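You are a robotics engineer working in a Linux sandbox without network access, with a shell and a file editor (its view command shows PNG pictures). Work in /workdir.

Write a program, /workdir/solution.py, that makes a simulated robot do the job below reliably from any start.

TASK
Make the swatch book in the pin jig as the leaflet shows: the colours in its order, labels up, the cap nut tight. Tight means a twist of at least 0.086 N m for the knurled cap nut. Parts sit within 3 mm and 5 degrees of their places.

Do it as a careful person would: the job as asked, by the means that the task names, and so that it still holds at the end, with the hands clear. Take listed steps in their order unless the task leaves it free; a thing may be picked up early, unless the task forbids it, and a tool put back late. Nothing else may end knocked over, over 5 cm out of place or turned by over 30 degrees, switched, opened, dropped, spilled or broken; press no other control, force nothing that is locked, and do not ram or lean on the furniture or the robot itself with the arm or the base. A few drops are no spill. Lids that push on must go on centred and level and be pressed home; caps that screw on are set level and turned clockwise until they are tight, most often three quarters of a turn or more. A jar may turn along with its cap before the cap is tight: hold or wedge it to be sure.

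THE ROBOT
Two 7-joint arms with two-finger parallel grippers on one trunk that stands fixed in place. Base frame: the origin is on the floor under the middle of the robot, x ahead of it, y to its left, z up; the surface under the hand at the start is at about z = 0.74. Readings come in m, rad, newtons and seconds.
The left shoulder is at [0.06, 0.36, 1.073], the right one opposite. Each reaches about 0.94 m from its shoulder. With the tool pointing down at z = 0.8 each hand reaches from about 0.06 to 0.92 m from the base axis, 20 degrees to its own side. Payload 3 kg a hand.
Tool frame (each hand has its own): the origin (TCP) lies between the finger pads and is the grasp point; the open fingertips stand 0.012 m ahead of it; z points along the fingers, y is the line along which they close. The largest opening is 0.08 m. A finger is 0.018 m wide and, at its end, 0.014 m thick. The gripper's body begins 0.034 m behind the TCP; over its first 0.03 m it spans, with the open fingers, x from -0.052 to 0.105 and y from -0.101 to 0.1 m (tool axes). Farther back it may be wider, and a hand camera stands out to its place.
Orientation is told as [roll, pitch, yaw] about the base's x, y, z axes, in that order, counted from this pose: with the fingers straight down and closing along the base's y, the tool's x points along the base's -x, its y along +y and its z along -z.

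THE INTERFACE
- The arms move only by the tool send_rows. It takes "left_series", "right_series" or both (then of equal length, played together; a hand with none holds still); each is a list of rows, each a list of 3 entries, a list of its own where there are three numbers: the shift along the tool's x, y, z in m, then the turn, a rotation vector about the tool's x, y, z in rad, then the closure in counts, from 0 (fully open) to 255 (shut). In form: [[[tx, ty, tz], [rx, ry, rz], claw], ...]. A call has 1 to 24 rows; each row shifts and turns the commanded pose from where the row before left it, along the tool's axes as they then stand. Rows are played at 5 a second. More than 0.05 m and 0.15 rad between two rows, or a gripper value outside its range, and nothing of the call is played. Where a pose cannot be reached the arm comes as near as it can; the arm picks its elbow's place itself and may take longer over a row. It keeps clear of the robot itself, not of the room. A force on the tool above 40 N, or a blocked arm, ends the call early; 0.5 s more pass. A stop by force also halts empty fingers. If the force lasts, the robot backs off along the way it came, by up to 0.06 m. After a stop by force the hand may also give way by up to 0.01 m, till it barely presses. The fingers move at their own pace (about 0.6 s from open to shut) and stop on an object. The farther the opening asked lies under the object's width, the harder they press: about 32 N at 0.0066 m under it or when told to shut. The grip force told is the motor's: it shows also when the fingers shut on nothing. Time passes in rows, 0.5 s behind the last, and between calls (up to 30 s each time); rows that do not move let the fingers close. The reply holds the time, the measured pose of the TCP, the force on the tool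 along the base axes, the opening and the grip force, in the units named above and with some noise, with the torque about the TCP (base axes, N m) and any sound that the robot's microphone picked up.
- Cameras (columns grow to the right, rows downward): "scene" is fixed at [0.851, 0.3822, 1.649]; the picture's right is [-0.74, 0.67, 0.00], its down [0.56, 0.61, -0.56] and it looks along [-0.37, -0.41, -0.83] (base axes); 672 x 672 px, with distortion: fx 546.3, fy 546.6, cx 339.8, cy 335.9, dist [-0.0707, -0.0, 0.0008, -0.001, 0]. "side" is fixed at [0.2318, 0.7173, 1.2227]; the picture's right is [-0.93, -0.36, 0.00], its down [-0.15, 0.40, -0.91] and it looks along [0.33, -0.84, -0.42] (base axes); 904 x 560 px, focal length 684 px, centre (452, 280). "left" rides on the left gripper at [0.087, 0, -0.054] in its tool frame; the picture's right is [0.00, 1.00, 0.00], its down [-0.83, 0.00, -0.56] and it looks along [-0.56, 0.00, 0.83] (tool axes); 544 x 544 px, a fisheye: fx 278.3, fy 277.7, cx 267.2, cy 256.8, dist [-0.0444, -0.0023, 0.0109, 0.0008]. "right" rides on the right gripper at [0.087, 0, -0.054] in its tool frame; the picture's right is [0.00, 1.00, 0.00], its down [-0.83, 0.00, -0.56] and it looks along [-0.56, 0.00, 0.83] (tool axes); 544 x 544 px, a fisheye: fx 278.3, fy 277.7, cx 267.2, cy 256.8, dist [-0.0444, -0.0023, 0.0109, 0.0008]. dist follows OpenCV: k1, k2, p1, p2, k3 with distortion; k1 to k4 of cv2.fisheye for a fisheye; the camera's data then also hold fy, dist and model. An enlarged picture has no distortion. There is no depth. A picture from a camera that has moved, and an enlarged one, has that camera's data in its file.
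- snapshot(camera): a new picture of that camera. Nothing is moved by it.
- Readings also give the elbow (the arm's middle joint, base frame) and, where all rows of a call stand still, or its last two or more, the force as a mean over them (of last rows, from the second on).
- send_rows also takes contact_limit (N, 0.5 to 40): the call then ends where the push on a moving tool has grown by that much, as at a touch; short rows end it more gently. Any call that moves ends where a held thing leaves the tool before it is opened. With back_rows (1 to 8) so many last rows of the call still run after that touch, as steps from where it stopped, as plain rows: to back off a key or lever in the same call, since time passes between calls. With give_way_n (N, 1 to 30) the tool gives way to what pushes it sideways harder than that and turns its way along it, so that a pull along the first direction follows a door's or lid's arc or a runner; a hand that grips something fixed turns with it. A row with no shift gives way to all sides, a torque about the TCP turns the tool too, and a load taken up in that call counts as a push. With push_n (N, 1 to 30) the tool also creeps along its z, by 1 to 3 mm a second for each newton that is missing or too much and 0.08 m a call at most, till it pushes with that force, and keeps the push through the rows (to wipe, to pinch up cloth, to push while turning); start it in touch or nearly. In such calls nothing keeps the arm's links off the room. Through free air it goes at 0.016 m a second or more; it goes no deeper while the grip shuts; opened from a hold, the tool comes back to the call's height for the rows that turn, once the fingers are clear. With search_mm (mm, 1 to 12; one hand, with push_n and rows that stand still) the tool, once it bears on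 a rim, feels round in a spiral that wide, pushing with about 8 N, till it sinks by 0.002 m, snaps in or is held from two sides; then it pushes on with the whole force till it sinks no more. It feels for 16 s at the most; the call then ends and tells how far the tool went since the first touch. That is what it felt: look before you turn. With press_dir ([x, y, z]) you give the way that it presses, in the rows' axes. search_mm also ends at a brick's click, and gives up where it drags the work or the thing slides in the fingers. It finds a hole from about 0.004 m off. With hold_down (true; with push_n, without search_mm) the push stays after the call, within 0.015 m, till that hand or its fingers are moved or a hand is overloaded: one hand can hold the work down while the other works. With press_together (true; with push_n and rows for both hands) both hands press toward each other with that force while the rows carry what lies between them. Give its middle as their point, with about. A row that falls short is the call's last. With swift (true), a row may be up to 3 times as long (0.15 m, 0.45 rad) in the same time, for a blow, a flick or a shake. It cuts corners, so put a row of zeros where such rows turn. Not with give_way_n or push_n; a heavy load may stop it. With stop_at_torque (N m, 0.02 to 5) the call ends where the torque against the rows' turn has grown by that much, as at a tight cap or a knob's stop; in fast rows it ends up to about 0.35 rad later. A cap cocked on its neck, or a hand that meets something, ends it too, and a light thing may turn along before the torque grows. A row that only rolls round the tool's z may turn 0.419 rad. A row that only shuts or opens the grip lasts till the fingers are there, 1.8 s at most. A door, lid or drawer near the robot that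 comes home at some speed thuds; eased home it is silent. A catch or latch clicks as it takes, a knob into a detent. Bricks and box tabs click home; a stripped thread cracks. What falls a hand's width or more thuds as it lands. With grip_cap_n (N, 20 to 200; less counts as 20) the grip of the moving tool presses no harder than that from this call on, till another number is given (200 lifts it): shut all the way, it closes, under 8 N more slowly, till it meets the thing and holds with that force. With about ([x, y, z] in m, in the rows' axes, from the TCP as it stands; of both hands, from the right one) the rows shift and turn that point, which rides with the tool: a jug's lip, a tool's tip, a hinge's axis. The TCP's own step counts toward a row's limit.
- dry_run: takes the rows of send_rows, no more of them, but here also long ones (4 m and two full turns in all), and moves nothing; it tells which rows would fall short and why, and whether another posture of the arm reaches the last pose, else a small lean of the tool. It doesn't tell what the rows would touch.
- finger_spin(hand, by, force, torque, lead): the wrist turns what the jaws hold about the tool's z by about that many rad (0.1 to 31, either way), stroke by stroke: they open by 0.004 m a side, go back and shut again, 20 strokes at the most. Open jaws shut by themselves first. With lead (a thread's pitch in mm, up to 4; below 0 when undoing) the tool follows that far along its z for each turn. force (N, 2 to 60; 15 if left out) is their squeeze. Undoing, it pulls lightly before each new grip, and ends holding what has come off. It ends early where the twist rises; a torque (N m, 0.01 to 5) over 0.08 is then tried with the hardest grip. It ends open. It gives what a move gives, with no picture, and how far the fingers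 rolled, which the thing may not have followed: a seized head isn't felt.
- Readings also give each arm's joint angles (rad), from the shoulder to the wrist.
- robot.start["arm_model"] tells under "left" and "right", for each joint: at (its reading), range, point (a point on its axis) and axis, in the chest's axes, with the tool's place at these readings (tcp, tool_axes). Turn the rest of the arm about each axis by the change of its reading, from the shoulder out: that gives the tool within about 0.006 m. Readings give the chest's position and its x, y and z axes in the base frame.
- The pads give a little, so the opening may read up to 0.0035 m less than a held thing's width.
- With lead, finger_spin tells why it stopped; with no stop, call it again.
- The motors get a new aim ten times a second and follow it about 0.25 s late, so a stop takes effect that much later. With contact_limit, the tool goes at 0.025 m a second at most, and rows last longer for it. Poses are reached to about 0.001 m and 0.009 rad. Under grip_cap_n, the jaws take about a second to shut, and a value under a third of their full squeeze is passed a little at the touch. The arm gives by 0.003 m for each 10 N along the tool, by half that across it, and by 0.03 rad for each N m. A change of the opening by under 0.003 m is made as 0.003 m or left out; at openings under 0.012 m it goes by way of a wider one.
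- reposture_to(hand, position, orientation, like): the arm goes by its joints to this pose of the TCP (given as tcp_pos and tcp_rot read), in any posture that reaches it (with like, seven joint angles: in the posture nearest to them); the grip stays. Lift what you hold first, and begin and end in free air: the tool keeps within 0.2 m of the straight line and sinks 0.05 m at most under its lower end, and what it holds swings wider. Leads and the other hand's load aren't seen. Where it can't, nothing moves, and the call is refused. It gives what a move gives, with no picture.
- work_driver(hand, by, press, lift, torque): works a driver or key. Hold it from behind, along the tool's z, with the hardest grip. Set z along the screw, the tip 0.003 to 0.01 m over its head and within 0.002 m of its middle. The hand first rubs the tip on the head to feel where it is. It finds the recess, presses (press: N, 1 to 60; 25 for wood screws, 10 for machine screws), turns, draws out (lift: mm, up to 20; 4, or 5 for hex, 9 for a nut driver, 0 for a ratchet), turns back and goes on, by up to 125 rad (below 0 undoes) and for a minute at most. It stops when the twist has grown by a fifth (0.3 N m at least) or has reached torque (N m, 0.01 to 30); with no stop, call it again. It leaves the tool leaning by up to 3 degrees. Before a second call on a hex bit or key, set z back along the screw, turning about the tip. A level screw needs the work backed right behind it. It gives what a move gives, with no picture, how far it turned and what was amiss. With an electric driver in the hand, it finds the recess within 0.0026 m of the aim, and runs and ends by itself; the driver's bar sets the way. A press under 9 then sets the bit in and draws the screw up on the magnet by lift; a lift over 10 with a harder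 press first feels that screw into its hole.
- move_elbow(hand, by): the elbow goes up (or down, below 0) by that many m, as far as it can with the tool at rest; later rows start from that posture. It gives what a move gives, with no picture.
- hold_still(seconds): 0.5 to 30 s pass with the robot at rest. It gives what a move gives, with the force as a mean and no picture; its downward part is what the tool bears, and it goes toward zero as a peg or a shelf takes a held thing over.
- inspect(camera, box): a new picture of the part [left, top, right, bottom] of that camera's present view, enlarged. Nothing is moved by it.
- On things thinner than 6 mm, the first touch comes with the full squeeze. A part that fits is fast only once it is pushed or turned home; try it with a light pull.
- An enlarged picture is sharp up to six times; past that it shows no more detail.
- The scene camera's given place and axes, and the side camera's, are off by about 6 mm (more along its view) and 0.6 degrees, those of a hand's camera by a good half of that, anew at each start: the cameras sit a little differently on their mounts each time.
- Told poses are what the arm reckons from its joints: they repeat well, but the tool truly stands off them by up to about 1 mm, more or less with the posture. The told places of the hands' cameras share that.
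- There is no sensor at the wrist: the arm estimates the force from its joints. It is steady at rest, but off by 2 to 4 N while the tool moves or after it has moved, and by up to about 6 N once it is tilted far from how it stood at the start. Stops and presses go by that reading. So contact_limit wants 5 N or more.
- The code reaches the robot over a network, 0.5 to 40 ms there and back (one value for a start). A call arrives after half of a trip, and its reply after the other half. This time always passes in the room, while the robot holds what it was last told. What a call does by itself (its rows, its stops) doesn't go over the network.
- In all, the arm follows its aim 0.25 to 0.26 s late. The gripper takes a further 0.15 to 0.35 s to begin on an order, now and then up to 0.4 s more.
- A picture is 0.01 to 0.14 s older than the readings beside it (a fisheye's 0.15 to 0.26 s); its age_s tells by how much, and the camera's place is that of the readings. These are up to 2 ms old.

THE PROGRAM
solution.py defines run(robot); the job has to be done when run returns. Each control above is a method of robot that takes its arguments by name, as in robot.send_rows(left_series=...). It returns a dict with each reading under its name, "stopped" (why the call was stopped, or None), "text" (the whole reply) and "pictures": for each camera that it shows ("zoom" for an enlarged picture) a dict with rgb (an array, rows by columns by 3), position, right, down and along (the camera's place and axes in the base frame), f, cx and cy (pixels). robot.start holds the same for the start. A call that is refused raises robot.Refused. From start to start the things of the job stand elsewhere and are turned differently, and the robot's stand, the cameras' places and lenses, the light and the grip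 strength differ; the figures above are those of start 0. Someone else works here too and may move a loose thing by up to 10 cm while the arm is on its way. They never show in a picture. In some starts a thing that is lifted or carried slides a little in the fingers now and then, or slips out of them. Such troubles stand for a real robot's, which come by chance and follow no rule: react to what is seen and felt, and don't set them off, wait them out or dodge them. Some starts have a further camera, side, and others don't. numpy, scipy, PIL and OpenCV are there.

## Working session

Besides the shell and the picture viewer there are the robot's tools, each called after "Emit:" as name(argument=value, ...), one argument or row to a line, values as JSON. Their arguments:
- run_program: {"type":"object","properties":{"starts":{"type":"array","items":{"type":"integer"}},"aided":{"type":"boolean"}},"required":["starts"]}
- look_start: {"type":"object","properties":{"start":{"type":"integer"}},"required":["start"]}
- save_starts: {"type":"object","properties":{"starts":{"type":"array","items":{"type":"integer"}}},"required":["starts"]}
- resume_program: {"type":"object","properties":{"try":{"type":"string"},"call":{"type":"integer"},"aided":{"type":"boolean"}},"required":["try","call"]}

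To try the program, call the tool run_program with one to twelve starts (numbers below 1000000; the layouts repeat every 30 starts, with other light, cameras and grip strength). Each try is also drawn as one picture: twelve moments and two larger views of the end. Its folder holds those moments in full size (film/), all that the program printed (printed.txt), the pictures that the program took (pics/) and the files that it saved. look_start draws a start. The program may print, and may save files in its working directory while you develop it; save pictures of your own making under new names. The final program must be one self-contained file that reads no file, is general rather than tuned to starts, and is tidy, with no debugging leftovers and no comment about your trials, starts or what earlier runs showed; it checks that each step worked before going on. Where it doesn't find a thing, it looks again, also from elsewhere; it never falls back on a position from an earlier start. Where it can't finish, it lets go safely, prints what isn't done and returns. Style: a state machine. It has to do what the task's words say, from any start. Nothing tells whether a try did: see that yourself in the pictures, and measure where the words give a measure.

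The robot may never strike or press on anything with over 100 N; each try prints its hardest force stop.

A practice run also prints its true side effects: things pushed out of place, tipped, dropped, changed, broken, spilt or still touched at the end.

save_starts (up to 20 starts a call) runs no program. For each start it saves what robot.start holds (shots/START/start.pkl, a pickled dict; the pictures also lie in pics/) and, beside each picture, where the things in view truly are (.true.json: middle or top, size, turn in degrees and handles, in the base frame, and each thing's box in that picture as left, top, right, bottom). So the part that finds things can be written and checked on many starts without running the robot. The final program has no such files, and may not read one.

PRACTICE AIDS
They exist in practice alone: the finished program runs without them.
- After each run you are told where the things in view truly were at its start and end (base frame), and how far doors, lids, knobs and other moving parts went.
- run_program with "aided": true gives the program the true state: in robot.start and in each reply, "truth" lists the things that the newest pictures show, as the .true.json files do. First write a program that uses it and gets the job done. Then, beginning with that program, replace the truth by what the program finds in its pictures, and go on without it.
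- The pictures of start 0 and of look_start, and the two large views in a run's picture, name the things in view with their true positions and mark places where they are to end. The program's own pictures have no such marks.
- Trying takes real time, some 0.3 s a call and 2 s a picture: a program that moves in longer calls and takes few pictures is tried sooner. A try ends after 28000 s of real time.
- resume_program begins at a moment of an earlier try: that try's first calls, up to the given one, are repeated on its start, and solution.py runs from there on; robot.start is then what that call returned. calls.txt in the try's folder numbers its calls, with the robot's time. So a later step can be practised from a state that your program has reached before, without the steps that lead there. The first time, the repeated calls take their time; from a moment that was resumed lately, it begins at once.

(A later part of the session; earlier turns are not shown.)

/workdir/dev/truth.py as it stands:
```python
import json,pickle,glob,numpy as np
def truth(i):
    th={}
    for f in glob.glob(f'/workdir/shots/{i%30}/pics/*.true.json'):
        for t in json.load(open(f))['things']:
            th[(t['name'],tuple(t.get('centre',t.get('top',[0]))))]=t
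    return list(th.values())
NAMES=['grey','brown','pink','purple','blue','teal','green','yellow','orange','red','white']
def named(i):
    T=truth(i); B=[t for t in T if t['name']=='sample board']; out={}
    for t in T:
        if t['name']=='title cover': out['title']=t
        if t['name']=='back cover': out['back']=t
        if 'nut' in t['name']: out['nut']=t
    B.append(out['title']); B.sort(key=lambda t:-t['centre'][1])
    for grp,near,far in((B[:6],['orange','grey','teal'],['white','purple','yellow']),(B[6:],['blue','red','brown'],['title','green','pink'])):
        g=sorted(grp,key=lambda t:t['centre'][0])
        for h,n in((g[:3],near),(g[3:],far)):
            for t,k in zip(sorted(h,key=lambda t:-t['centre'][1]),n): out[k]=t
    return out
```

Emit:
run_program(
  starts=[143,144,145,147,148,149,153,164,170,171,176,179],
)

```text
start 143: the program ran to its end; ended at 903 s after 445 calls; force stops 0; side effects: none; picture: runs/045_start143/film.png
truly, at the start (base frame, m): back cover middle [0.587, 0.063, 0.776], turned 157.0 degrees; sample board middle [0.606, 0.16, 0.755], turned -91.0 degrees; sample board middle [0.574, -0.391, 0.755], turned -88.0 degrees; sample board middle [0.73, -0.387, 0.755], turned -90.0 degrees; sample board middle [0.762, 0.158, 0.755], turned -90.0 degrees; sample board middle [0.57, -0.227, 0.755], turned -89.0 degrees; sample board middle [0.605, 0.078, 0.755], turned -91.0 degrees; sample board middle [0.728, -0.305, 0.755], turned -88.0 degrees; sample board middle [0.761, 0.076, 0.755], turned -92.0 degrees; sample board middle [0.607, 0.242, 0.755], turned -90.0 degrees; sample board middle [0.572, -0.309, 0.755], turned -88.0 degrees; sample board middle [0.763, 0.24, 0.755], turned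 -92.0 degrees; title cover middle [0.726, -0.223, 0.755], turned -89.0 degrees; knurled cap nut middle [0.474, -0.302, 0.746], turned 73.0 degrees; punched section middle [0.545, 0.38, 0.829], turned -90.0 degrees; back board middle [0.607, 0.38, 0.829], turned -90.0 degrees
truly, at the end (base frame, m): back cover middle [0.677, -0.07, 0.777], turned -90.0 degrees; sample board middle [0.678, -0.07, 0.762], turned -90.0 degrees; sample board middle [0.677, -0.07, 0.764], turned -90.0 degrees; sample board middle [0.677, -0.07, 0.767], turned -90.0 degrees; sample board middle [0.678, -0.07, 0.769], turned -90.0 degrees; sample board middle [0.677, -0.071, 0.772], turned -90.0 degrees; sample board middle [0.678, -0.07, 0.774], turned -90.0 degrees; sample board middle [0.677, -0.07, 0.776], turned -90.0 degrees; sample board middle [0.678, -0.071, 0.779], turned -90.0 degrees; sample board middle [0.678, -0.07, 0.781], turned -90.0 degrees; sample board middle [0.677, -0.071, 0.784], turned -90.0 degrees; sample board middle [0.677, -0.07, 0.786], turned -90.0 degrees; title cover middle [0.677, -0.07, 0.789], turned -90.0 degrees; knurled cap nut middle [0.726, -0.071, 0.796], turned 156.0 degrees; punched section middle [0.545, 0.38, 0.829], turned -90.0 degrees; back board middle [0.607, 0.38, 0.829], turned -90.0 degrees
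teal: it slipped out of the fingers
teal: it slipped out of the fingers
teal: it slipped out of the fingers
teal: it slipped out of the fingers
title cover: it slipped out of the fingers
The swatch book is done.

start 144: the program ran to its end; ended at 718 s after 387 calls; force stops 0; side effects: none; picture: runs/045_start144/film.png
truly, at the start (base frame, m): back cover middle [0.487, -0.236, 0.776], turned 134.0 degrees; sample board middle [0.45, 0.162, 0.755], turned -88.0 degrees; sample board middle [0.463, -0.362, 0.755], turned -89.0 degrees; sample board middle [0.619, -0.362, 0.755], turned -91.0 degrees; sample board middle [0.606, 0.167, 0.755], turned -87.0 degrees; sample board middle [0.463, -0.198, 0.755], turned -90.0 degrees; sample board middle [0.453, 0.08, 0.755], turned -89.0 degrees; sample board middle [0.619, -0.28, 0.755], turned -89.0 degrees; sample board middle [0.609, 0.085, 0.755], turned -89.0 degrees; sample board middle [0.447, 0.244, 0.755], turned -88.0 degrees; sample board middle [0.463, -0.28, 0.755], turned -90.0 degrees; sample board middle [0.603, 0.249, 0.755], turned -89.0 degrees; title cover middle [0.619, -0.198, 0.755], turned -90.0 degrees; knurled cap nut middle [0.428, -0.427, 0.746], turned 70.0 degrees; drying rack middle [0.528, 0.164, 0.747], turned -88.0 degrees; stitcher flywheel middle [0.54, -0.588, 1.195], turned to -0.0 degrees (shut 0.0, open 360.0)
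truly, at the end (base frame, m): back cover middle [0.578, -0.07, 0.777], turned -91.0 degrees; sample board middle [0.578, -0.07, 0.762], turned -91.0 degrees; sample board middle [0.578, -0.07, 0.764], turned -90.0 degrees; sample board middle [0.579, -0.07, 0.767], turned -91.0 degrees; sample board middle [0.578, -0.07, 0.769], turned -91.0 degrees; sample board middle [0.578, -0.07, 0.772], turned -91.0 degrees; sample board middle [0.578, -0.07, 0.774], turned -90.0 degrees; sample board middle [0.578, -0.07, 0.776], turned -90.0 degrees; sample board middle [0.578, -0.071, 0.779], turned -91.0 degrees; sample board middle [0.579, -0.07, 0.781], turned -90.0 degrees; sample board middle [0.579, -0.07, 0.784], turned -91.0 degrees; sample board middle [0.578, -0.07, 0.786], turned -91.0 degrees; title cover middle [0.578, -0.07, 0.789], turned -91.0 degrees; knurled cap nut middle [0.627, -0.07, 0.796], turned -135.0 degrees; punched section middle [0.445, 0.38, 0.829], turned -90.0 degrees; back board middle [0.507, 0.38, 0.829], turned -90.0 degrees
truly, parts that move: stitcher flywheel turns from 0 (shut) to 360 (open) degrees: -0 at the start, -0 to -0 on the way, -0 at the end
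The swatch book is done.

start 145: the program ran to its end; ended at 682 s after 359 calls; force stops 0; side effects: none; picture: runs/045_start145/film.png
truly, at the start (base frame, m): back cover middle [0.345, 0.175, 0.776], turned 178.0 degrees; sample board middle [0.408, 0.082, 0.755], turned -86.0 degrees; sample board middle [0.409, -0.423, 0.755], turned -84.0 degrees; sample board middle [0.564, -0.409, 0.755], turned -86.0 degrees; sample board middle [0.564, 0.092, 0.755], turned -85.0 degrees; sample board middle [0.394, -0.26, 0.755], turned -85.0 degrees; sample board middle [0.414, 0.0, 0.755], turned -87.0 degrees; sample board middle [0.557, -0.327, 0.755], turned -84.0 degrees; sample board middle [0.569, 0.011, 0.755], turned -87.0 degrees; sample board middle [0.402, 0.164, 0.755], turned -86.0 degrees; sample board middle [0.401, -0.342, 0.755], turned -84.0 degrees; sample board middle [0.558, 0.174, 0.755], turned -87.0 degrees; title cover middle [0.549, -0.246, 0.755], turned -85.0 degrees; knurled cap nut middle [0.346, -0.495, 0.746], turned 143.0 degrees; punched section middle [0.519, 0.33, 0.829], turned -90.0 degrees; punched section middle [0.581, 0.33, 0.829], turned -90.0 degrees
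truly, at the end (base frame, m): back cover middle [0.528, -0.12, 0.777], turned -90.0 degrees; sample board middle [0.528, -0.12, 0.762], turned -90.0 degrees; sample board middle [0.528, -0.12, 0.764], turned -90.0 degrees; sample board middle [0.528, -0.12, 0.767], turned -90.0 degrees; sample board middle [0.529, -0.12, 0.769], turned -90.0 degrees; sample board middle [0.528, -0.12, 0.772], turned -90.0 degrees; sample board middle [0.528, -0.121, 0.774], turned -90.0 degrees; sample board middle [0.528, -0.12, 0.776], turned -90.0 degrees; sample board middle [0.528, -0.12, 0.779], turned -90.0 degrees; sample board middle [0.528, -0.12, 0.781], turned -90.0 degrees; sample board middle [0.529, -0.121, 0.784], turned -90.0 degrees; sample board middle [0.529, -0.12, 0.786], turned -90.0 degrees; title cover middle [0.528, -0.12, 0.789], turned -90.0 degrees; knurled cap nut middle [0.577, -0.12, 0.796], turned -145.0 degrees; back board middle [0.457, 0.33, 0.829], turned -90.0 degrees; punched section middle [0.395, 0.33, 0.829], turned -90.0 degrees
The swatch book is done.

start 147: the program ran to its end; ended at 669 s after 340 calls; force stops 0; side effects: none; picture: runs/045_start147/film.png
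truly, at the start (base frame, m): back cover middle [0.581, -0.276, 0.776], turned -153.0 degrees; sample board middle [0.584, 0.136, 0.755], turned -90.0 degrees; sample board middle [0.587, -0.379, 0.755], turned -85.0 degrees; sample board middle [0.743, -0.366, 0.755], turned -87.0 degrees; sample board middle [0.74, 0.137, 0.755], turned -89.0 degrees; sample board middle [0.574, -0.215, 0.755], turned -86.0 degrees; sample board middle [0.584, 0.054, 0.755], turned -91.0 degrees; sample board middle [0.736, -0.284, 0.755], turned -84.0 degrees; sample board middle [0.74, 0.055, 0.755], turned -91.0 degrees; sample board middle [0.584, 0.218, 0.755], turned -90.0 degrees; sample board middle [0.581, -0.297, 0.755], turned -85.0 degrees; sample board middle [0.74, 0.219, 0.755], turned -91.0 degrees; title cover middle [0.729, -0.203, 0.755], turned -85.0 degrees; knurled cap nut middle [0.523, -0.461, 0.746], turned 85.0 degrees; drying rack middle [0.658, -0.291, 0.747], turned -85.0 degrees; punched section middle [0.545, 0.38, 0.829], turned -90.0 degrees
truly, at the end (base frame, m): back cover middle [0.678, -0.07, 0.777], turned -90.0 degrees; sample board middle [0.678, -0.07, 0.762], turned -90.0 degrees; sample board middle [0.678, -0.07, 0.764], turned -90.0 degrees; sample board middle [0.678, -0.07, 0.767], turned -90.0 degrees; sample board middle [0.678, -0.07, 0.769], turned -90.0 degrees; sample board middle [0.678, -0.07, 0.772], turned -90.0 degrees; sample board middle [0.678, -0.07, 0.774], turned -90.0 degrees; sample board middle [0.678, -0.071, 0.776], turned -90.0 degrees; sample board middle [0.678, -0.071, 0.779], turned -90.0 degrees; sample board middle [0.678, -0.07, 0.781], turned -90.0 degrees; sample board middle [0.678, -0.07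, 0.784], turned -90.0 degrees; sample board middle [0.678, -0.07, 0.786], turned -90.0 degrees; title cover middle [0.678, -0.07, 0.789], turned -90.0 degrees; knurled cap nut middle [0.727, -0.07, 0.796], turned -104.0 degrees; punched section middle [0.545, 0.38, 0.829], turned -90.0 degrees; back board middle [0.607, 0.38, 0.829], turned -90.0 degrees
The swatch book is done.

start 148: the program ran to its end; ended at 705 s after 364 calls; force stops 0; side effects: none; picture: runs/045_start148/film.png
truly, at the start (base frame, m): back cover middle [0.445, 0.007, 0.776], turned 157.0 degrees; sample board middle [0.463, 0.069, 0.755], turned -89.0 degrees; sample board middle [0.448, -0.504, 0.755], turned -88.0 degrees; sample board middle [0.604, -0.501, 0.755], turned -90.0 degrees; sample board middle [0.619, 0.072, 0.755], turned -88.0 degrees; sample board middle [0.445, -0.34, 0.755], turned -89.0 degrees; sample board middle [0.465, -0.013, 0.755], turned -89.0 degrees; sample board middle [0.602, -0.419, 0.755], turned -88.0 degrees; sample board middle [0.621, -0.01, 0.755], turned -90.0 degrees; sample board middle [0.461, 0.151, 0.755], turned -88.0 degrees; sample board middle [0.446, -0.422, 0.755], turned -89.0 degrees; sample board middle [0.617, 0.154, 0.755], turned -90.0 degrees; title cover middle [0.601, -0.337, 0.755], turned -89.0 degrees; knurled cap nut middle [0.515, -0.57, 0.746], turned -84.0 degrees; drying rack middle [0.541, 0.07, 0.747], turned -89.0 degrees; leaflet middle [0.812, -0.093, 0.873], turned -89.0 degrees
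truly, at the end (base frame, m): back cover middle [0.578, -0.171, 0.777], turned -90.0 degrees; sample board middle [0.578, -0.171, 0.762], turned -90.0 degrees; sample board middle [0.578, -0.171, 0.764], turned -90.0 degrees; sample board middle [0.578, -0.171, 0.767], turned -90.0 degrees; sample board middle [0.578, -0.171, 0.769], turned -90.0 degrees; sample board middle [0.578, -0.171, 0.772], turned -90.0 degrees; sample board middle [0.578, -0.171, 0.774], turned -90.0 degrees; sample board middle [0.578, -0.171, 0.776], turned -90.0 degrees; sample board middle [0.578, -0.171, 0.779], turned -90.0 degrees; sample board middle [0.578, -0.17, 0.781], turned -90.0 degrees; sample board middle [0.578, -0.17, 0.784], turned -90.0 degrees; sample board middle [0.578, -0.17, 0.786], turned -90.0 degrees; title cover middle [0.578, -0.171, 0.789], turned -90.0 degrees; knurled cap nut middle [0.626, -0.171, 0.796], turned -79.0 degrees; punched section middle [0.445, 0.28, 0.829], turned -90.0 degrees; back board middle [0.507, 0.28, 0.829], turned -90.0 degrees
back cover: it slipped out of the fingers
The swatch book is done.

start 149: the program ran to its end; ended at 973 s after 558 calls; force stops 0; side effects: none; picture: runs/045_start149/film.png
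truly, at the start (base frame, m): back cover middle [0.596, -0.319, 0.776], turned -33.0 degrees; sample board middle [0.577, 0.066, 0.755], turned -89.0 degrees; sample board middle [0.577, -0.399, 0.755], turned -92.0 degrees; sample board middle [0.732, -0.407, 0.755], turned -94.0 degrees; sample board middle [0.733, 0.07, 0.755], turned -88.0 degrees; sample board middle [0.586, -0.234, 0.755], turned -91.0 degrees; sample board middle [0.579, -0.016, 0.755], turned -89.0 degrees; sample board middle [0.737, -0.325, 0.755], turned -92.0 degrees; sample board middle [0.735, -0.012, 0.755], turned -90.0 degrees; sample board middle [0.575, 0.148, 0.755], turned -88.0 degrees; sample board middle [0.581, -0.317, 0.755], turned -92.0 degrees; sample board middle [0.731, 0.152, 0.755], turned -90.0 degrees; title cover middle [0.741, -0.243, 0.755], turned -93.0 degrees; knurled cap nut middle [0.602, -0.5, 0.746], turned -119.0 degrees; stitcher flywheel middle [0.64, -0.638, 1.195], turned to -0.0 degrees (shut 0.0, open 360.0); stitcher driver middle [0.534, -0.736, 1.034], slid to -0.0 (shut 0.0, open 0.028)
truly, at the end (base frame, m): back cover middle [0.678, -0.12, 0.777], turned -91.0 degrees; sample board middle [0.678, -0.12, 0.762], turned -91.0 degrees; sample board middle [0.678, -0.12, 0.764], turned -91.0 degrees; sample board middle [0.678, -0.12, 0.767], turned -90.0 degrees; sample board middle [0.679, -0.12, 0.769], turned -90.0 degrees; sample board middle [0.678, -0.12, 0.772], turned -90.0 degrees; sample board middle [0.678, -0.12, 0.774], turned -90.0 degrees; sample board middle [0.678, -0.12, 0.776], turned -90.0 degrees; sample board middle [0.678, -0.12, 0.779], turned -90.0 degrees; sample board middle [0.678, -0.121, 0.781], turned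 -91.0 degrees; sample board middle [0.678, -0.12, 0.784], turned -91.0 degrees; sample board middle [0.678, -0.12, 0.786], turned -91.0 degrees; title cover middle [0.678, -0.12, 0.789], turned -91.0 degrees; knurled cap nut middle [0.727, -0.121, 0.796], turned -37.0 degrees; punched section middle [0.545, 0.33, 0.829], turned -90.0 degrees; back board middle [0.607, 0.33, 0.829], turned -90.0 degrees
truly, parts that move: stitcher flywheel turns from 0 (shut) to 360 (open) degrees: -0 at the start, -0 to -0 on the way, -0 at the end; stitcher driver slides from 0 (shut) to 28 (open) mm: -0 at the start, -0 to -0 on the way, -0 at the end
yellow: it could not be brought within a grip
The swatch book is done.

start 153: the program ran to its end; ended at 790 s after 415 calls; force stops 0; side effects: none; picture: runs/045_start153/film.png
truly, at the start (base frame, m): back cover middle [0.356, -0.296, 0.776], turned 41.0 degrees; sample board middle [0.387, 0.102, 0.755], turned -89.0 degrees; sample board middle [0.375, -0.448, 0.755], turned -88.0 degrees; sample board middle [0.531, -0.445, 0.755], turned -90.0 degrees; sample board middle [0.543, 0.105, 0.755], turned -88.0 degrees; sample board middle [0.373, -0.284, 0.755], turned -89.0 degrees; sample board middle [0.388, 0.02, 0.755], turned -90.0 degrees; sample board middle [0.53, -0.363, 0.755], turned -88.0 degrees; sample board middle [0.544, 0.023, 0.755], turned -90.0 degrees; sample board middle [0.385, 0.184, 0.755], turned -88.0 degrees; sample board middle [0.374, -0.366, 0.755], turned -89.0 degrees; sample board middle [0.541, 0.187, 0.755], turned -90.0 degrees; title cover middle [0.529, -0.281, 0.755], turned -89.0 degrees; knurled cap nut middle [0.274, -0.137, 0.746], turned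 59.0 degrees; drying rack middle [0.452, -0.365, 0.747], turned -89.0 degrees; stitcher driver middle [0.334, -0.736, 1.034], slid to -0.0 (shut 0.0, open 0.028)
truly, at the end (base frame, m): back cover middle [0.477, -0.12, 0.777], turned -90.0 degrees; sample board middle [0.478, -0.12, 0.762], turned -90.0 degrees; sample board middle [0.477, -0.121, 0.764], turned -90.0 degrees; sample board middle [0.477, -0.121, 0.767], turned -90.0 degrees; sample board middle [0.478, -0.12, 0.769], turned -90.0 degrees; sample board middle [0.478, -0.121, 0.772], turned -90.0 degrees; sample board middle [0.477, -0.121, 0.774], turned -90.0 degrees; sample board middle [0.477, -0.121, 0.776], turned -90.0 degrees; sample board middle [0.477, -0.121, 0.779], turned -90.0 degrees; sample board middle [0.477, -0.121, 0.781], turned -90.0 degrees; sample board middle [0.477, -0.12, 0.784], turned -90.0 degrees; sample board middle [0.477, -0.12, 0.786], turned -90.0 degrees; title cover middle [0.477, -0.12, 0.789], turned -90.0 degrees; knurled cap nut middle [0.526, -0.121, 0.796], turned 137.0 degrees; back board middle [0.407, 0.33, 0.829], turned -90.0 degrees; punched section middle [0.345, 0.33, 0.829], turned -90.0 degrees
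truly, parts that move: stitcher driver slides from 0 (shut) to 28 (open) mm: -0 at the start, -0 to -0 on the way, -0 at the end
pink: it slipped out of the fingers
The swatch book is done.

start 164: the program ran to its end; ended at 697 s after 370 calls; force stops 0; side effects: none; picture: runs/045_start164/film.png
truly, at the start (base frame, m): back cover middle [0.539, -0.461, 0.776], turned -34.0 degrees; sample board middle [0.486, 0.129, 0.755], turned -94.0 degrees; sample board middle [0.455, -0.418, 0.755], turned -99.0 degrees; sample board middle [0.609, -0.444, 0.755], turned -101.0 degrees; sample board middle [0.642, 0.118, 0.755], turned -93.0 degrees; sample board middle [0.482, -0.256, 0.755], turned -100.0 degrees; sample board middle [0.48, 0.048, 0.755], turned -95.0 degrees; sample board middle [0.622, -0.363, 0.755], turned -98.0 degrees; sample board middle [0.636, 0.037, 0.755], turned -95.0 degrees; sample board middle [0.492, 0.211, 0.755], turned -94.0 degrees; sample board middle [0.469, -0.337, 0.755], turned -99.0 degrees; sample board middle [0.647, 0.2, 0.755], turned -95.0 degrees; title cover middle [0.636, -0.282, 0.755], turned -100.0 degrees; knurled cap nut middle [0.572, -0.182, 0.746], turned 140.0 degrees; drying rack middle [0.564, 0.124, 0.747], turned -94.0 degrees; cover rest middle [0.433, -0.12, 0.747], turned -90.0 degrees
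truly, at the end (base frame, m): back cover middle [0.578, -0.12, 0.777], turned -90.0 degrees; sample board middle [0.578, -0.12, 0.762], turned -91.0 degrees; sample board middle [0.578, -0.12, 0.764], turned -91.0 degrees; sample board middle [0.578, -0.12, 0.767], turned -90.0 degrees; sample board middle [0.578, -0.12, 0.769], turned -91.0 degrees; sample board middle [0.578, -0.12, 0.772], turned -90.0 degrees; sample board middle [0.578, -0.12, 0.774], turned -91.0 degrees; sample board middle [0.578, -0.12, 0.776], turned -91.0 degrees; sample board middle [0.578, -0.12, 0.779], turned -91.0 degrees; sample board middle [0.578, -0.12, 0.781], turned -90.0 degrees; sample board middle [0.578, -0.12, 0.784], turned -91.0 degrees; sample board middle [0.578, -0.12, 0.786], turned -90.0 degrees; title cover middle [0.578, -0.12, 0.789], turned -90.0 degrees; knurled cap nut middle [0.626, -0.121, 0.796], turned 128.0 degrees; punched section middle [0.445, 0.33, 0.829], turned -90.0 degrees; back board middle [0.507, 0.33, 0.829], turned -90.0 degrees
The swatch book is done.

start 170: the program ran to its end; ended at 713 s after 372 calls; force stops 0; side effects: none; picture: runs/045_start170/film.png
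truly, at the start (base frame, m): back cover middle [0.732, -0.225, 0.776], turned 27.0 degrees; sample board middle [0.548, 0.151, 0.755], turned -85.0 degrees; sample board middle [0.547, -0.347, 0.755], turned -91.0 degrees; sample board middle [0.702, -0.353, 0.755], turned -93.0 degrees; sample board middle [0.704, 0.163, 0.755], turned -84.0 degrees; sample board middle [0.553, -0.183, 0.755], turned -92.0 degrees; sample board middle [0.555, 0.069, 0.755], turned -86.0 degrees; sample board middle [0.706, -0.271, 0.755], turned -91.0 degrees; sample board middle [0.711, 0.082, 0.755], turned -86.0 degrees; sample board middle [0.542, 0.232, 0.755], turned -85.0 degrees; sample board middle [0.55, -0.265, 0.755], turned -92.0 degrees; sample board middle [0.697, 0.245, 0.755], turned -86.0 degrees; title cover middle [0.709, -0.189, 0.755], turned -92.0 degrees; knurled cap nut middle [0.801, -0.447, 0.746], turned 65.0 degrees; punched section middle [0.545, 0.38, 0.829], turned -90.0 degrees; back board middle [0.607, 0.38, 0.829], turned -90.0 degrees
truly, at the end (base frame, m): back cover middle [0.678, -0.07, 0.777], turned -90.0 degrees; sample board middle [0.678, -0.07, 0.762], turned -90.0 degrees; sample board middle [0.677, -0.071, 0.764], turned -90.0 degrees; sample board middle [0.677, -0.07, 0.767], turned -90.0 degrees; sample board middle [0.678, -0.071, 0.769], turned -90.0 degrees; sample board middle [0.678, -0.071, 0.772], turned -90.0 degrees; sample board middle [0.677, -0.07, 0.774], turned -90.0 degrees; sample board middle [0.677, -0.07, 0.776], turned -90.0 degrees; sample board middle [0.677, -0.07, 0.779], turned -90.0 degrees; sample board middle [0.678, -0.07, 0.781], turned -90.0 degrees; sample board middle [0.678, -0.071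, 0.784], turned -90.0 degrees; sample board middle [0.678, -0.071, 0.786], turned -90.0 degrees; title cover middle [0.678, -0.071, 0.789], turned -90.0 degrees; knurled cap nut middle [0.726, -0.07, 0.796], turned 156.0 degrees; punched section middle [0.545, 0.38, 0.829], turned -90.0 degrees; back board middle [0.607, 0.38, 0.829], turned -90.0 degrees
The swatch book is done.

start 171: the program ran to its end; ended at 698 s after 385 calls; force stops 0; side effects: none; picture: runs/045_start171/film.png
truly, at the start (base frame, m): back cover middle [0.718, 0.078, 0.776], turned 159.0 degrees; sample board middle [0.542, 0.17, 0.755], turned -100.0 degrees; sample board middle [0.53, -0.351, 0.755], turned -95.0 degrees; sample board middle [0.685, -0.366, 0.755], turned -97.0 degrees; sample board middle [0.696, 0.146, 0.755], turned -97.0 degrees; sample board middle [0.546, -0.188, 0.755], turned -96.0 degrees; sample board middle [0.528, 0.09, 0.755], turned -101.0 degrees; sample board middle [0.693, -0.285, 0.755], turned -94.0 degrees; sample board middle [0.681, 0.063, 0.755], turned -101.0 degrees; sample board middle [0.556, 0.251, 0.755], turned -100.0 degrees; sample board middle [0.538, -0.269, 0.755], turned -95.0 degrees; sample board middle [0.71, 0.224, 0.755], turned -101.0 degrees; title cover middle [0.701, -0.203, 0.755], turned -96.0 degrees; knurled cap nut middle [0.777, -0.356, 0.746], turned -175.0 degrees; back board middle [0.557, 0.38, 0.829], turned -90.0 degrees; punched section middle [0.619, 0.38, 0.829], turned -90.0 degrees
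truly, at the end (base frame, m): back cover middle [0.627, -0.07, 0.777], turned -90.0 degrees; sample board middle [0.628, -0.07, 0.762], turned -90.0 degrees; sample board middle [0.627, -0.07, 0.764], turned -90.0 degrees; sample board middle [0.627, -0.07, 0.767], turned -90.0 degrees; sample board middle [0.627, -0.07, 0.769], turned -90.0 degrees; sample board middle [0.627, -0.07, 0.772], turned -90.0 degrees; sample board middle [0.627, -0.07, 0.774], turned -90.0 degrees; sample board middle [0.627, -0.07, 0.776], turned -90.0 degrees; sample board middle [0.627, -0.07, 0.779], turned -90.0 degrees; sample board middle [0.627, -0.07, 0.781], turned -90.0 degrees; sample board middle [0.627, -0.07, 0.784], turned -90.0 degrees; sample board middle [0.627, -0.07, 0.786], turned -90.0 degrees; title cover middle [0.628, -0.07, 0.789], turned -90.0 degrees; knurled cap nut middle [0.676, -0.07, 0.796], turned -91.0 degrees; punched section middle [0.495, 0.38, 0.829], turned -90.0 degrees; back board middle [0.557, 0.38, 0.829], turned -90.0 degrees
The swatch book is done.

start 176: the program ran to its end; ended at 680 s after 345 calls; force stops 0; side effects: none; picture: runs/045_start176/film.png
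truly, at the start (base frame, m): back cover middle [0.473, -0.346, 0.776], turned -177.0 degrees; sample board middle [0.45, 0.133, 0.755], turned -90.0 degrees; sample board middle [0.454, -0.402, 0.755], turned -85.0 degrees; sample board middle [0.609, -0.391, 0.755], turned -87.0 degrees; sample board middle [0.606, 0.134, 0.755], turned -89.0 degrees; sample board middle [0.442, -0.239, 0.755], turned -86.0 degrees; sample board middle [0.451, 0.051, 0.755], turned -90.0 degrees; sample board middle [0.603, -0.309, 0.755], turned -85.0 degrees; sample board middle [0.607, 0.052, 0.755], turned -91.0 degrees; sample board middle [0.449, 0.215, 0.755], turned -89.0 degrees; sample board middle [0.448, -0.321, 0.755], turned -85.0 degrees; sample board middle [0.605, 0.216, 0.755], turned -91.0 degrees; title cover middle [0.597, -0.227, 0.755], turned -86.0 degrees; knurled cap nut middle [0.5, -0.479, 0.746], turned 70.0 degrees; drying rack middle [0.528, 0.133, 0.747], turned -90.0 degrees; leaflet middle [0.8, -0.074, 0.873], turned -89.0 degrees
truly, at the end (base frame, m): back cover middle [0.579, -0.07, 0.777], turned -91.0 degrees; sample board middle [0.578, -0.07, 0.762], turned -91.0 degrees; sample board middle [0.579, -0.07, 0.764], turned -90.0 degrees; sample board middle [0.578, -0.07, 0.767], turned -90.0 degrees; sample board middle [0.579, -0.07, 0.769], turned -90.0 degrees; sample board middle [0.579, -0.07, 0.772], turned -90.0 degrees; sample board middle [0.578, -0.07, 0.774], turned -90.0 degrees; sample board middle [0.579, -0.07, 0.776], turned -90.0 degrees; sample board middle [0.578, -0.07, 0.779], turned -91.0 degrees; sample board middle [0.578, -0.07, 0.781], turned -91.0 degrees; sample board middle [0.578, -0.07, 0.784], turned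 -90.0 degrees; sample board middle [0.579, -0.07, 0.786], turned -91.0 degrees; title cover middle [0.578, -0.07, 0.789], turned -91.0 degrees; knurled cap nut middle [0.627, -0.071, 0.796], turned -118.0 degrees; punched section middle [0.445, 0.38, 0.829], turned -90.0 degrees; back board middle [0.507, 0.38, 0.829], turned -90.0 degrees
The swatch book is done.

start 179: the program ran to its end; ended at 718 s after 379 calls; force stops 0; side effects: none; picture: runs/045_start179/film.png
truly, at the start (base frame, m): back cover middle [0.596, -0.319, 0.776], turned -33.0 degrees; sample board middle [0.577, 0.066, 0.755], turned -89.0 degrees; sample board middle [0.576, -0.399, 0.755], turned -92.0 degrees; sample board middle [0.732, -0.407, 0.755], turned -94.0 degrees; sample board middle [0.733, 0.07, 0.755], turned -88.0 degrees; sample board middle [0.585, -0.234, 0.755], turned -91.0 degrees; sample board middle [0.579, -0.016, 0.755], turned -89.0 degrees; sample board middle [0.736, -0.325, 0.755], turned -92.0 degrees; sample board middle [0.735, -0.012, 0.755], turned -90.0 degrees; sample board middle [0.575, 0.148, 0.755], turned -88.0 degrees; sample board middle [0.581, -0.317, 0.755], turned -92.0 degrees; sample board middle [0.731, 0.152, 0.755], turned -90.0 degrees; title cover middle [0.741, -0.243, 0.755], turned -93.0 degrees; knurled cap nut middle [0.602, -0.5, 0.746], turned -119.0 degrees; back board middle [0.607, 0.33, 0.829], turned -90.0 degrees; punched section middle [0.545, 0.33, 0.829], turned -90.0 degrees
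truly, at the end (base frame, m): back cover middle [0.679, -0.12, 0.777], turned -90.0 degrees; sample board middle [0.679, -0.12, 0.762], turned -90.0 degrees; sample board middle [0.678, -0.12, 0.764], turned -89.0 degrees; sample board middle [0.678, -0.121, 0.767], turned -90.0 degrees; sample board middle [0.679, -0.121, 0.769], turned -90.0 degrees; sample board middle [0.679, -0.12, 0.772], turned -90.0 degrees; sample board middle [0.678, -0.121, 0.774], turned -90.0 degrees; sample board middle [0.679, -0.121, 0.776], turned -90.0 degrees; sample board middle [0.679, -0.121, 0.779], turned -90.0 degrees; sample board middle [0.678, -0.12, 0.781], turned -90.0 degrees; sample board middle [0.679, -0.12, 0.784], turned -90.0 degrees; sample board middle [0.679, -0.12, 0.786], turned -90.0 degrees; title cover middle [0.679, -0.12, 0.789], turned -90.0 degrees; knurled cap nut middle [0.727, -0.12, 0.796], turned 55.0 degrees; punched section middle [0.545, 0.33, 0.829], turned -90.0 degrees; back board middle [0.607, 0.33, 0.829], turned -90.0 degrees
The swatch book is done.
```

```bash
cd /workdir && python dev/ev.py 045 2>&1 | tail -60 && ls runs | tail -15
```

```text
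143 151:SLIP [692.4,-63.6,821.4] | 151:SB teal/align:it slipped out of the fingers | 160:odd teal z746.5 [-9.2,-0.1,-3.6] s1.00 | 163:odd teal z745.7 [-11.0,-1.6,-4.0] s0.96 | 171:odd teal z746.4 [-9.4,0.4,-12.2] s0.97 | 173:odd teal z747.1 [-9.0,0.5,-12.4] s0.98 | 178:SLIP [588.4,23.1,766.5] | 178:SB teal/pick:it slipped out of the fingers | 186:odd teal z747.3 [-9.1,0.5,-14.3] s0.96 | 191:SLIP [589.2,25.7,766.7] | 191:SB teal/pick:it slipped out of the fingers | 199:odd teal z747.0 [-8.4,0.3,-16.1] s0.98 | 205:SLIP [579.9,50.4,826.8] | 205:SB teal/put_down:it slipped out of the fingers | 211:odd teal z754.2 [-1.2,3.5,-15.5] s1.00 | 291:held orange [-10.5,-0.0,-4.5] [-0.0,0.1,0.0] s1.00 | 342:held white [-9.7,-0.1,-5.4] [0.1,-0.1,0.2] s0.99 | 359:SLIP [720.5,-189.1,821.3] | 359:SB title/align:it slipped out of the fingers
144 102:held pink [-9.6,1.0,-4.2] [-0.1,0.1,-0.2] s0.97 | 241:held orange [-9.4,-0.1,-5.2] [0.5,-0.3,-0.2] s0.98 | 291:held white [-9.8,-0.1,-3.5] [0.6,-0.5,-0.2] s0.92 | 311:held title [-9.3,1.1,-5.1] [-0.3,0.1,-0.2] s0.99
145 74:held brown [-9.0,0.3,-3.6] [-0.3,0.3,-0.3] s0.99 | 217:held orange [9.0,-0.1,-4.7] [-0.4,-0.0,0.1] s0.97 | 239:held red [-8.7,0.3,-5.5] [0.1,0.2,-0.1] s0.99 | 272:held white [-10.0,-0.3,-4.7] [0.5,-0.2,-0.1] s0.87
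147 156:held teal [-9.9,-0.4,-4.7] [0.1,-0.1,0.2] s1.00
148 38:SLIP [622.5,-170.0,840.7] | 38:SB back/lower:it slipped out of the fingers | 270:held white [-9.3,0.0,-3.6] [0.4,-0.3,0.1] s0.95
149 140:held blue [-9.6,0.3,-4.6] [-0.8,0.0,0.1] s1.00 | 232:held yellow [-9.4,0.2,-3.3] [-0.5,0.1,-0.3] s1.00 | 245:held yellow [-9.1,0.3,-4.7] [-1.4,0.1,0.1] s0.99 | 258:held yellow [-9.2,0.2,-4.7] [-0.5,0.1,0.0] s0.97 | 282:held yellow [-10.0,0.4,-4.1] [-1.7,0.1,-0.2] s1.00 | 297:SB yellow/approach:it could not be brought within a grip | 310:held yellow [-9.0,0.3,-5.4] [-0.6,0.1,-0.2] s0.96 | 323:held yellow [-9.4,0.0,-5.4] [0.4,0.3,-0.3] s1.00 | 342:held orange [-10.1,0.0,-5.0] [0.5,0.2,-0.1] s0.98 | 383:held white [-9.6,0.3,-5.5] [-1.2,0.1,-0.1] s0.99 | 396:held white [-9.3,0.4,-4.0] [-1.5,-0.1,-0.2] s0.99 | 409:held white [-9.4,0.3,-5.0] [-1.5,-0.1,0.3] s0.98 | 422:held white [-9.5,0.5,-4.7] [-2.4,-0.2,-0.1] s0.98 | 435:held white [-9.9,0.5,-4.2] [-1.8,0.1,-0.1] s0.98 | 448:held white [-9.0,0.5,-4.2] [-2.5,-0.2,-0.1] s0.97 | 461:held white [-9.3,0.2,-5.3] [-0.5,0.2,-0.2] s0.99
153 100:SLIP [517.0,-283.7,820.5] | 100:SB pink/align:it slipped out of the fingers | 189:held teal [-10.1,-0.0,-5.0] [-0.2,-0.1,-0.0] s1.00 | 206:MOVED green [-2. 62.] | 233:held yellow [-9.9,0.0,-6.5] [-0.3,-2.6,-0.2] s1.00 | 307:held white [-10.0,0.1,-3.9] [0.0,-0.2,-0.9] s0.77 | 319:MOVED title [-2. 64.] | 319:odd title z748.4 [-16.9,-1.2,-1.4] s1.00 | 322:odd title z749.8 [-17.0,0.2,-1.1] s1.00 | 348:held title [9.0,0.5,-11.8] [-0.3,3.3,-0.1] s1.00
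164 222:held orange [-10.0,-0.2,-5.3] [0.2,-0.0,-0.1] s1.00 | 279:held white [-9.5,-0.3,-2.6] [0.5,0.2,0.0] s0.96
170 30:odd back z759.3 [-0.2,0.2,116.9] s0.65 | 188:held green [-8.7,0.6,-4.0] [0.8,-0.1,-0.1] s0.99 | 234:held orange [-10.1,-0.1,-3.1] [-0.3,-0.2,-0.1] s1.00 | 292:held white [-9.7,-0.1,-7.0] [0.1,-3.2,-0.1] s0.94 | 310:held title [-9.4,0.6,-4.5] [0.3,-0.1,-0.0] s1.00
171 147:held blue [8.5,0.4,-4.2] [-0.2,0.1,0.2] s1.00 | 289:held white [9.3,0.3,-5.1] [0.1,0.0,0.0] s0.96
176 78:held brown [-9.4,-0.3,-5.5] [0.1,0.2,-0.2] s0.99 | 269:held title [-9.1,-0.2,-4.8] [-0.1,-1.4,-0.2] s0.99
179 73:held brown [-19.4,0.1,-11.8] [-0.5,-10.4,-0.1] s1.00 | 133:held blue [-10.4,0.0,-5.0] [-0.1,0.2,0.0] s1.00 | 216:held orange [-9.6,-0.1,-4.4] [-0.8,0.0,-0.0] s1.00 | 229:held orange [-9.5,-0.2,-4.9] [-0.4,-0.0,0.2] s1.00 | 271:held white [-9.5,-0.1,-4.7] [-0.8,0.1,0.3] s0.99 | 284:held white [-9.8,0.1,-4.1] [-1.8,-0.2,-0.2] s0.98 | 297:held white [-9.5,-0.1,-4.2] [-0.7,0.2,-0.2] s0.97
044_start139
044_start141
044_start142
045_start143
045_start144
045_start145
045_start147
045_start148
045_start149
045_start153
045_start164
045_start170
045_start171
045_start176
045_start179
```

```bash
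cd /workdir && wc -l src/*.py && sed -n 1,200p src/a_head.py
```

```text
  137 src/a_head.py
  240 src/b_view.py
  253 src/c_find.py
  163 src/d_arms.py
  243 src/e_room.py
  532 src/f_job.py
 1568 total
"""Binds a swatch book: back cover into the pin jig, boards onto its post, cap nut tight.

Lengths are in m, angles in rad, poses are 4 x 4 matrices in the base frame.  A board's frame
lies in the middle of its upper face with x toward its hole (or post); the jig's frame lies in
the middle of its plate's upper face with x toward the post's end.
"""
import itertools
from contextlib import suppress
from dataclasses import dataclass
from functools import lru_cache, partial

import cv2
import numpy as np
from scipy.optimize import linear_sum_assignment, linprog
from scipy.spatial.transform import Rotation

HANDS = ("left", "right")
SIDE, OTHER = {"left": 1, "right": -1}, {"left": "right", "right": "left"}
BENCH_Z, BENCH_FRONT = 0.74, -0.22
RACK_HEIGHT, RAIL_X, RAIL_WIDTH, RAIL_PER_BOARD = 0.014, 0.04, 0.011, 0.07
BOARD_LENGTH, BOARD_WIDTH, BOARD_THICKNESS = 0.125, 0.052, 0.0024
RACK_TOP = BENCH_Z + RACK_HEIGHT + BOARD_THICKNESS
HOLE_X, POST_HEIGHT, POST_RADIUS = 0.0485, 0.037, 0.003
PLATE_LENGTH, PLATE_WIDTH, PLATE_THICKNESS = 0.163, 0.095, 0.008
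BED_HEIGHT = 0.010
COVER_REST = (0.062, 0.092, -0.145, 0.0, 0.006)     # length, width, x, y and top in the jig's frame
PIN_X, PIN_Y, END_PIN_X, TALL_PIN_HEIGHT, SHORT_PIN_HEIGHT = 0.0465, 0.0307, 0.067, 0.049, 0.015
NUT_RADIUS, NUT_HEIGHT = 0.009, 0.011
NUT_PROFILE = ((0.00875, 0.0), (0.00875, 0.0093), (0.0075, 0.0099), (0.004, 0.0108))    # radii at heights
LEAFLET_HEIGHT, LEAFLET_WIDTH, LEAFLET_SLOPE = 0.297, 0.42, np.radians(60)

THREAD_PITCH, SNUG_TORQUE, TIGHT_TORQUES = 0.001, 0.07, (0.15, 0.13, 0.11)
FINGERTIP, GRIP_X, NUT_GRIP_HEIGHT, LOOK_HEIGHT = 0.012, 0.019, 0.0137, 0.07
LEANS = (0.0, -0.07, -0.14, -0.22)
NUT_LEANS = (0.0, -0.1, -0.2, -0.3, -0.38, 0.15, 0.3, 0.45)
LOOKOUTS = np.array([(-0.05, -0.27), (-0.05, 0.25), (-0.05, 0.0), (0.06, -0.22), (0.06, 0.18),
                     (-0.13, -0.15), (-0.13, 0.15)])
MOST_SETBACKS, MOST_LOOKS = 8, 8

# Colours as (log brightness against the bench, log red/green, log green/blue).
WOOD = np.array([0.0, 0.18, 0.27])
PLATE_BLUE = np.array([0.0, -0.16, -0.12])
PAPER = np.array([0.50, 0.01, 0.03])
BRASS = np.array([-0.25, 0.24, 0.85])
BLACK = np.array([-0.45, 0.0, -0.01])
SWATCHES = {
    "grey": np.array([0.22, -0.01, -0.01]),
    "brown": np.array([-0.36, 0.30, 0.25]),
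    "pink": np.array([0.32, 0.43, -0.16]),
    "purple": np.array([0.0, 0.39, -0.62]),
    "blue": np.array([0.0, -0.33, -0.51]),
    "teal": np.array([0.04, -0.87, -0.01]),
    "green": np.array([-0.26, -0.64, 0.72]),
    "yellow": np.array([0.30, 0.13, 1.18]),
    "orange": np.array([0.17, 0.55, 0.65]),
    "red": np.array([-0.21, 1.0, 0.03]),
    "white": np.array([0.73, 0.01, 0.05]),
}
BACK, TITLE, NUT = "back cover", "title cover", "cap nut"
COLOURS = {**SWATCHES, BACK: BLACK, TITLE: BLACK}


# ---------------------------------------------------------------- geometry

def pose_at(position=(0.0, 0.0, 0.0), yaw=0.0, pitch=0.0, roll=0.0):
    pose = np.eye(4)
    pose[:3, :3] = Rotation.from_euler("xyz", [roll, pitch, yaw]).as_matrix()
    pose[:3, 3] = position
    return pose


def nudge(step):
    """The pose made of a shift and a rotation vector."""
    pose = np.eye(4)
    pose[:3, :3] = cv2.Rodrigues(np.array(step[3:], float))[0]
    pose[:3, 3] = step[:3]
    return pose


def shifted(pose, shift):
    moved = pose.copy()
    moved[:3, 3] += shift
    return moved


def raised(pose, height):
    return shifted(pose, (0.0, 0.0, height))


def at_height(pose, z):
    return raised(pose, z - pose[2, 3])


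def inverse(pose):
    return np.linalg.inv(pose)


def transform(pose, points):
    return np.asarray(points, float) @ pose[:3, :3].T + pose[:3, 3]


def yaw_of(pose):
    return float(np.arctan2(pose[1, 0] - pose[0, 1], pose[0, 0] + pose[1, 1]))


def tilt_of(pose):
    return float(np.arccos(np.clip(pose[2, 2], -1.0, 1.0)))


def levelled(pose):
    return pose_at(pose[:3, 3], yaw_of(pose))


def turn_between(first, second):
    return Rotation.from_matrix(first[:3, :3].T @ second[:3, :3]).as_rotvec()


def distance(first, second):
    return float(np.linalg.norm(first[:3, 3] - second[:3, 3]))


def grid(xs, ys, z=0.0):
    x, y = np.meshgrid(xs, ys, indexing="ij")
    return np.stack([x, y, np.full_like(x, z)], axis=-1)


def minimise(residuals, start, spreads, scale, rounds=4):
    """Robust Gauss-Newton fit; `spreads` tell how far each unknown is expected to stray from 0."""
    x = np.array(start, float)
    prior = np.diag(1.0 / np.square(spreads))
    for _ in range(rounds):
        misses = residuals(x)
        slopes = np.stack([(residuals(x + 1e-5 * e) - misses) / 1e-5 for e in np.eye(len(x))], 1)
        weighted = slopes.T / (1.0 + (misses / scale) ** 2) / scale ** 2
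        x -= np.linalg.solve(weighted @ slopes + prior, weighted @ misses + prior @ x)
    return x
```

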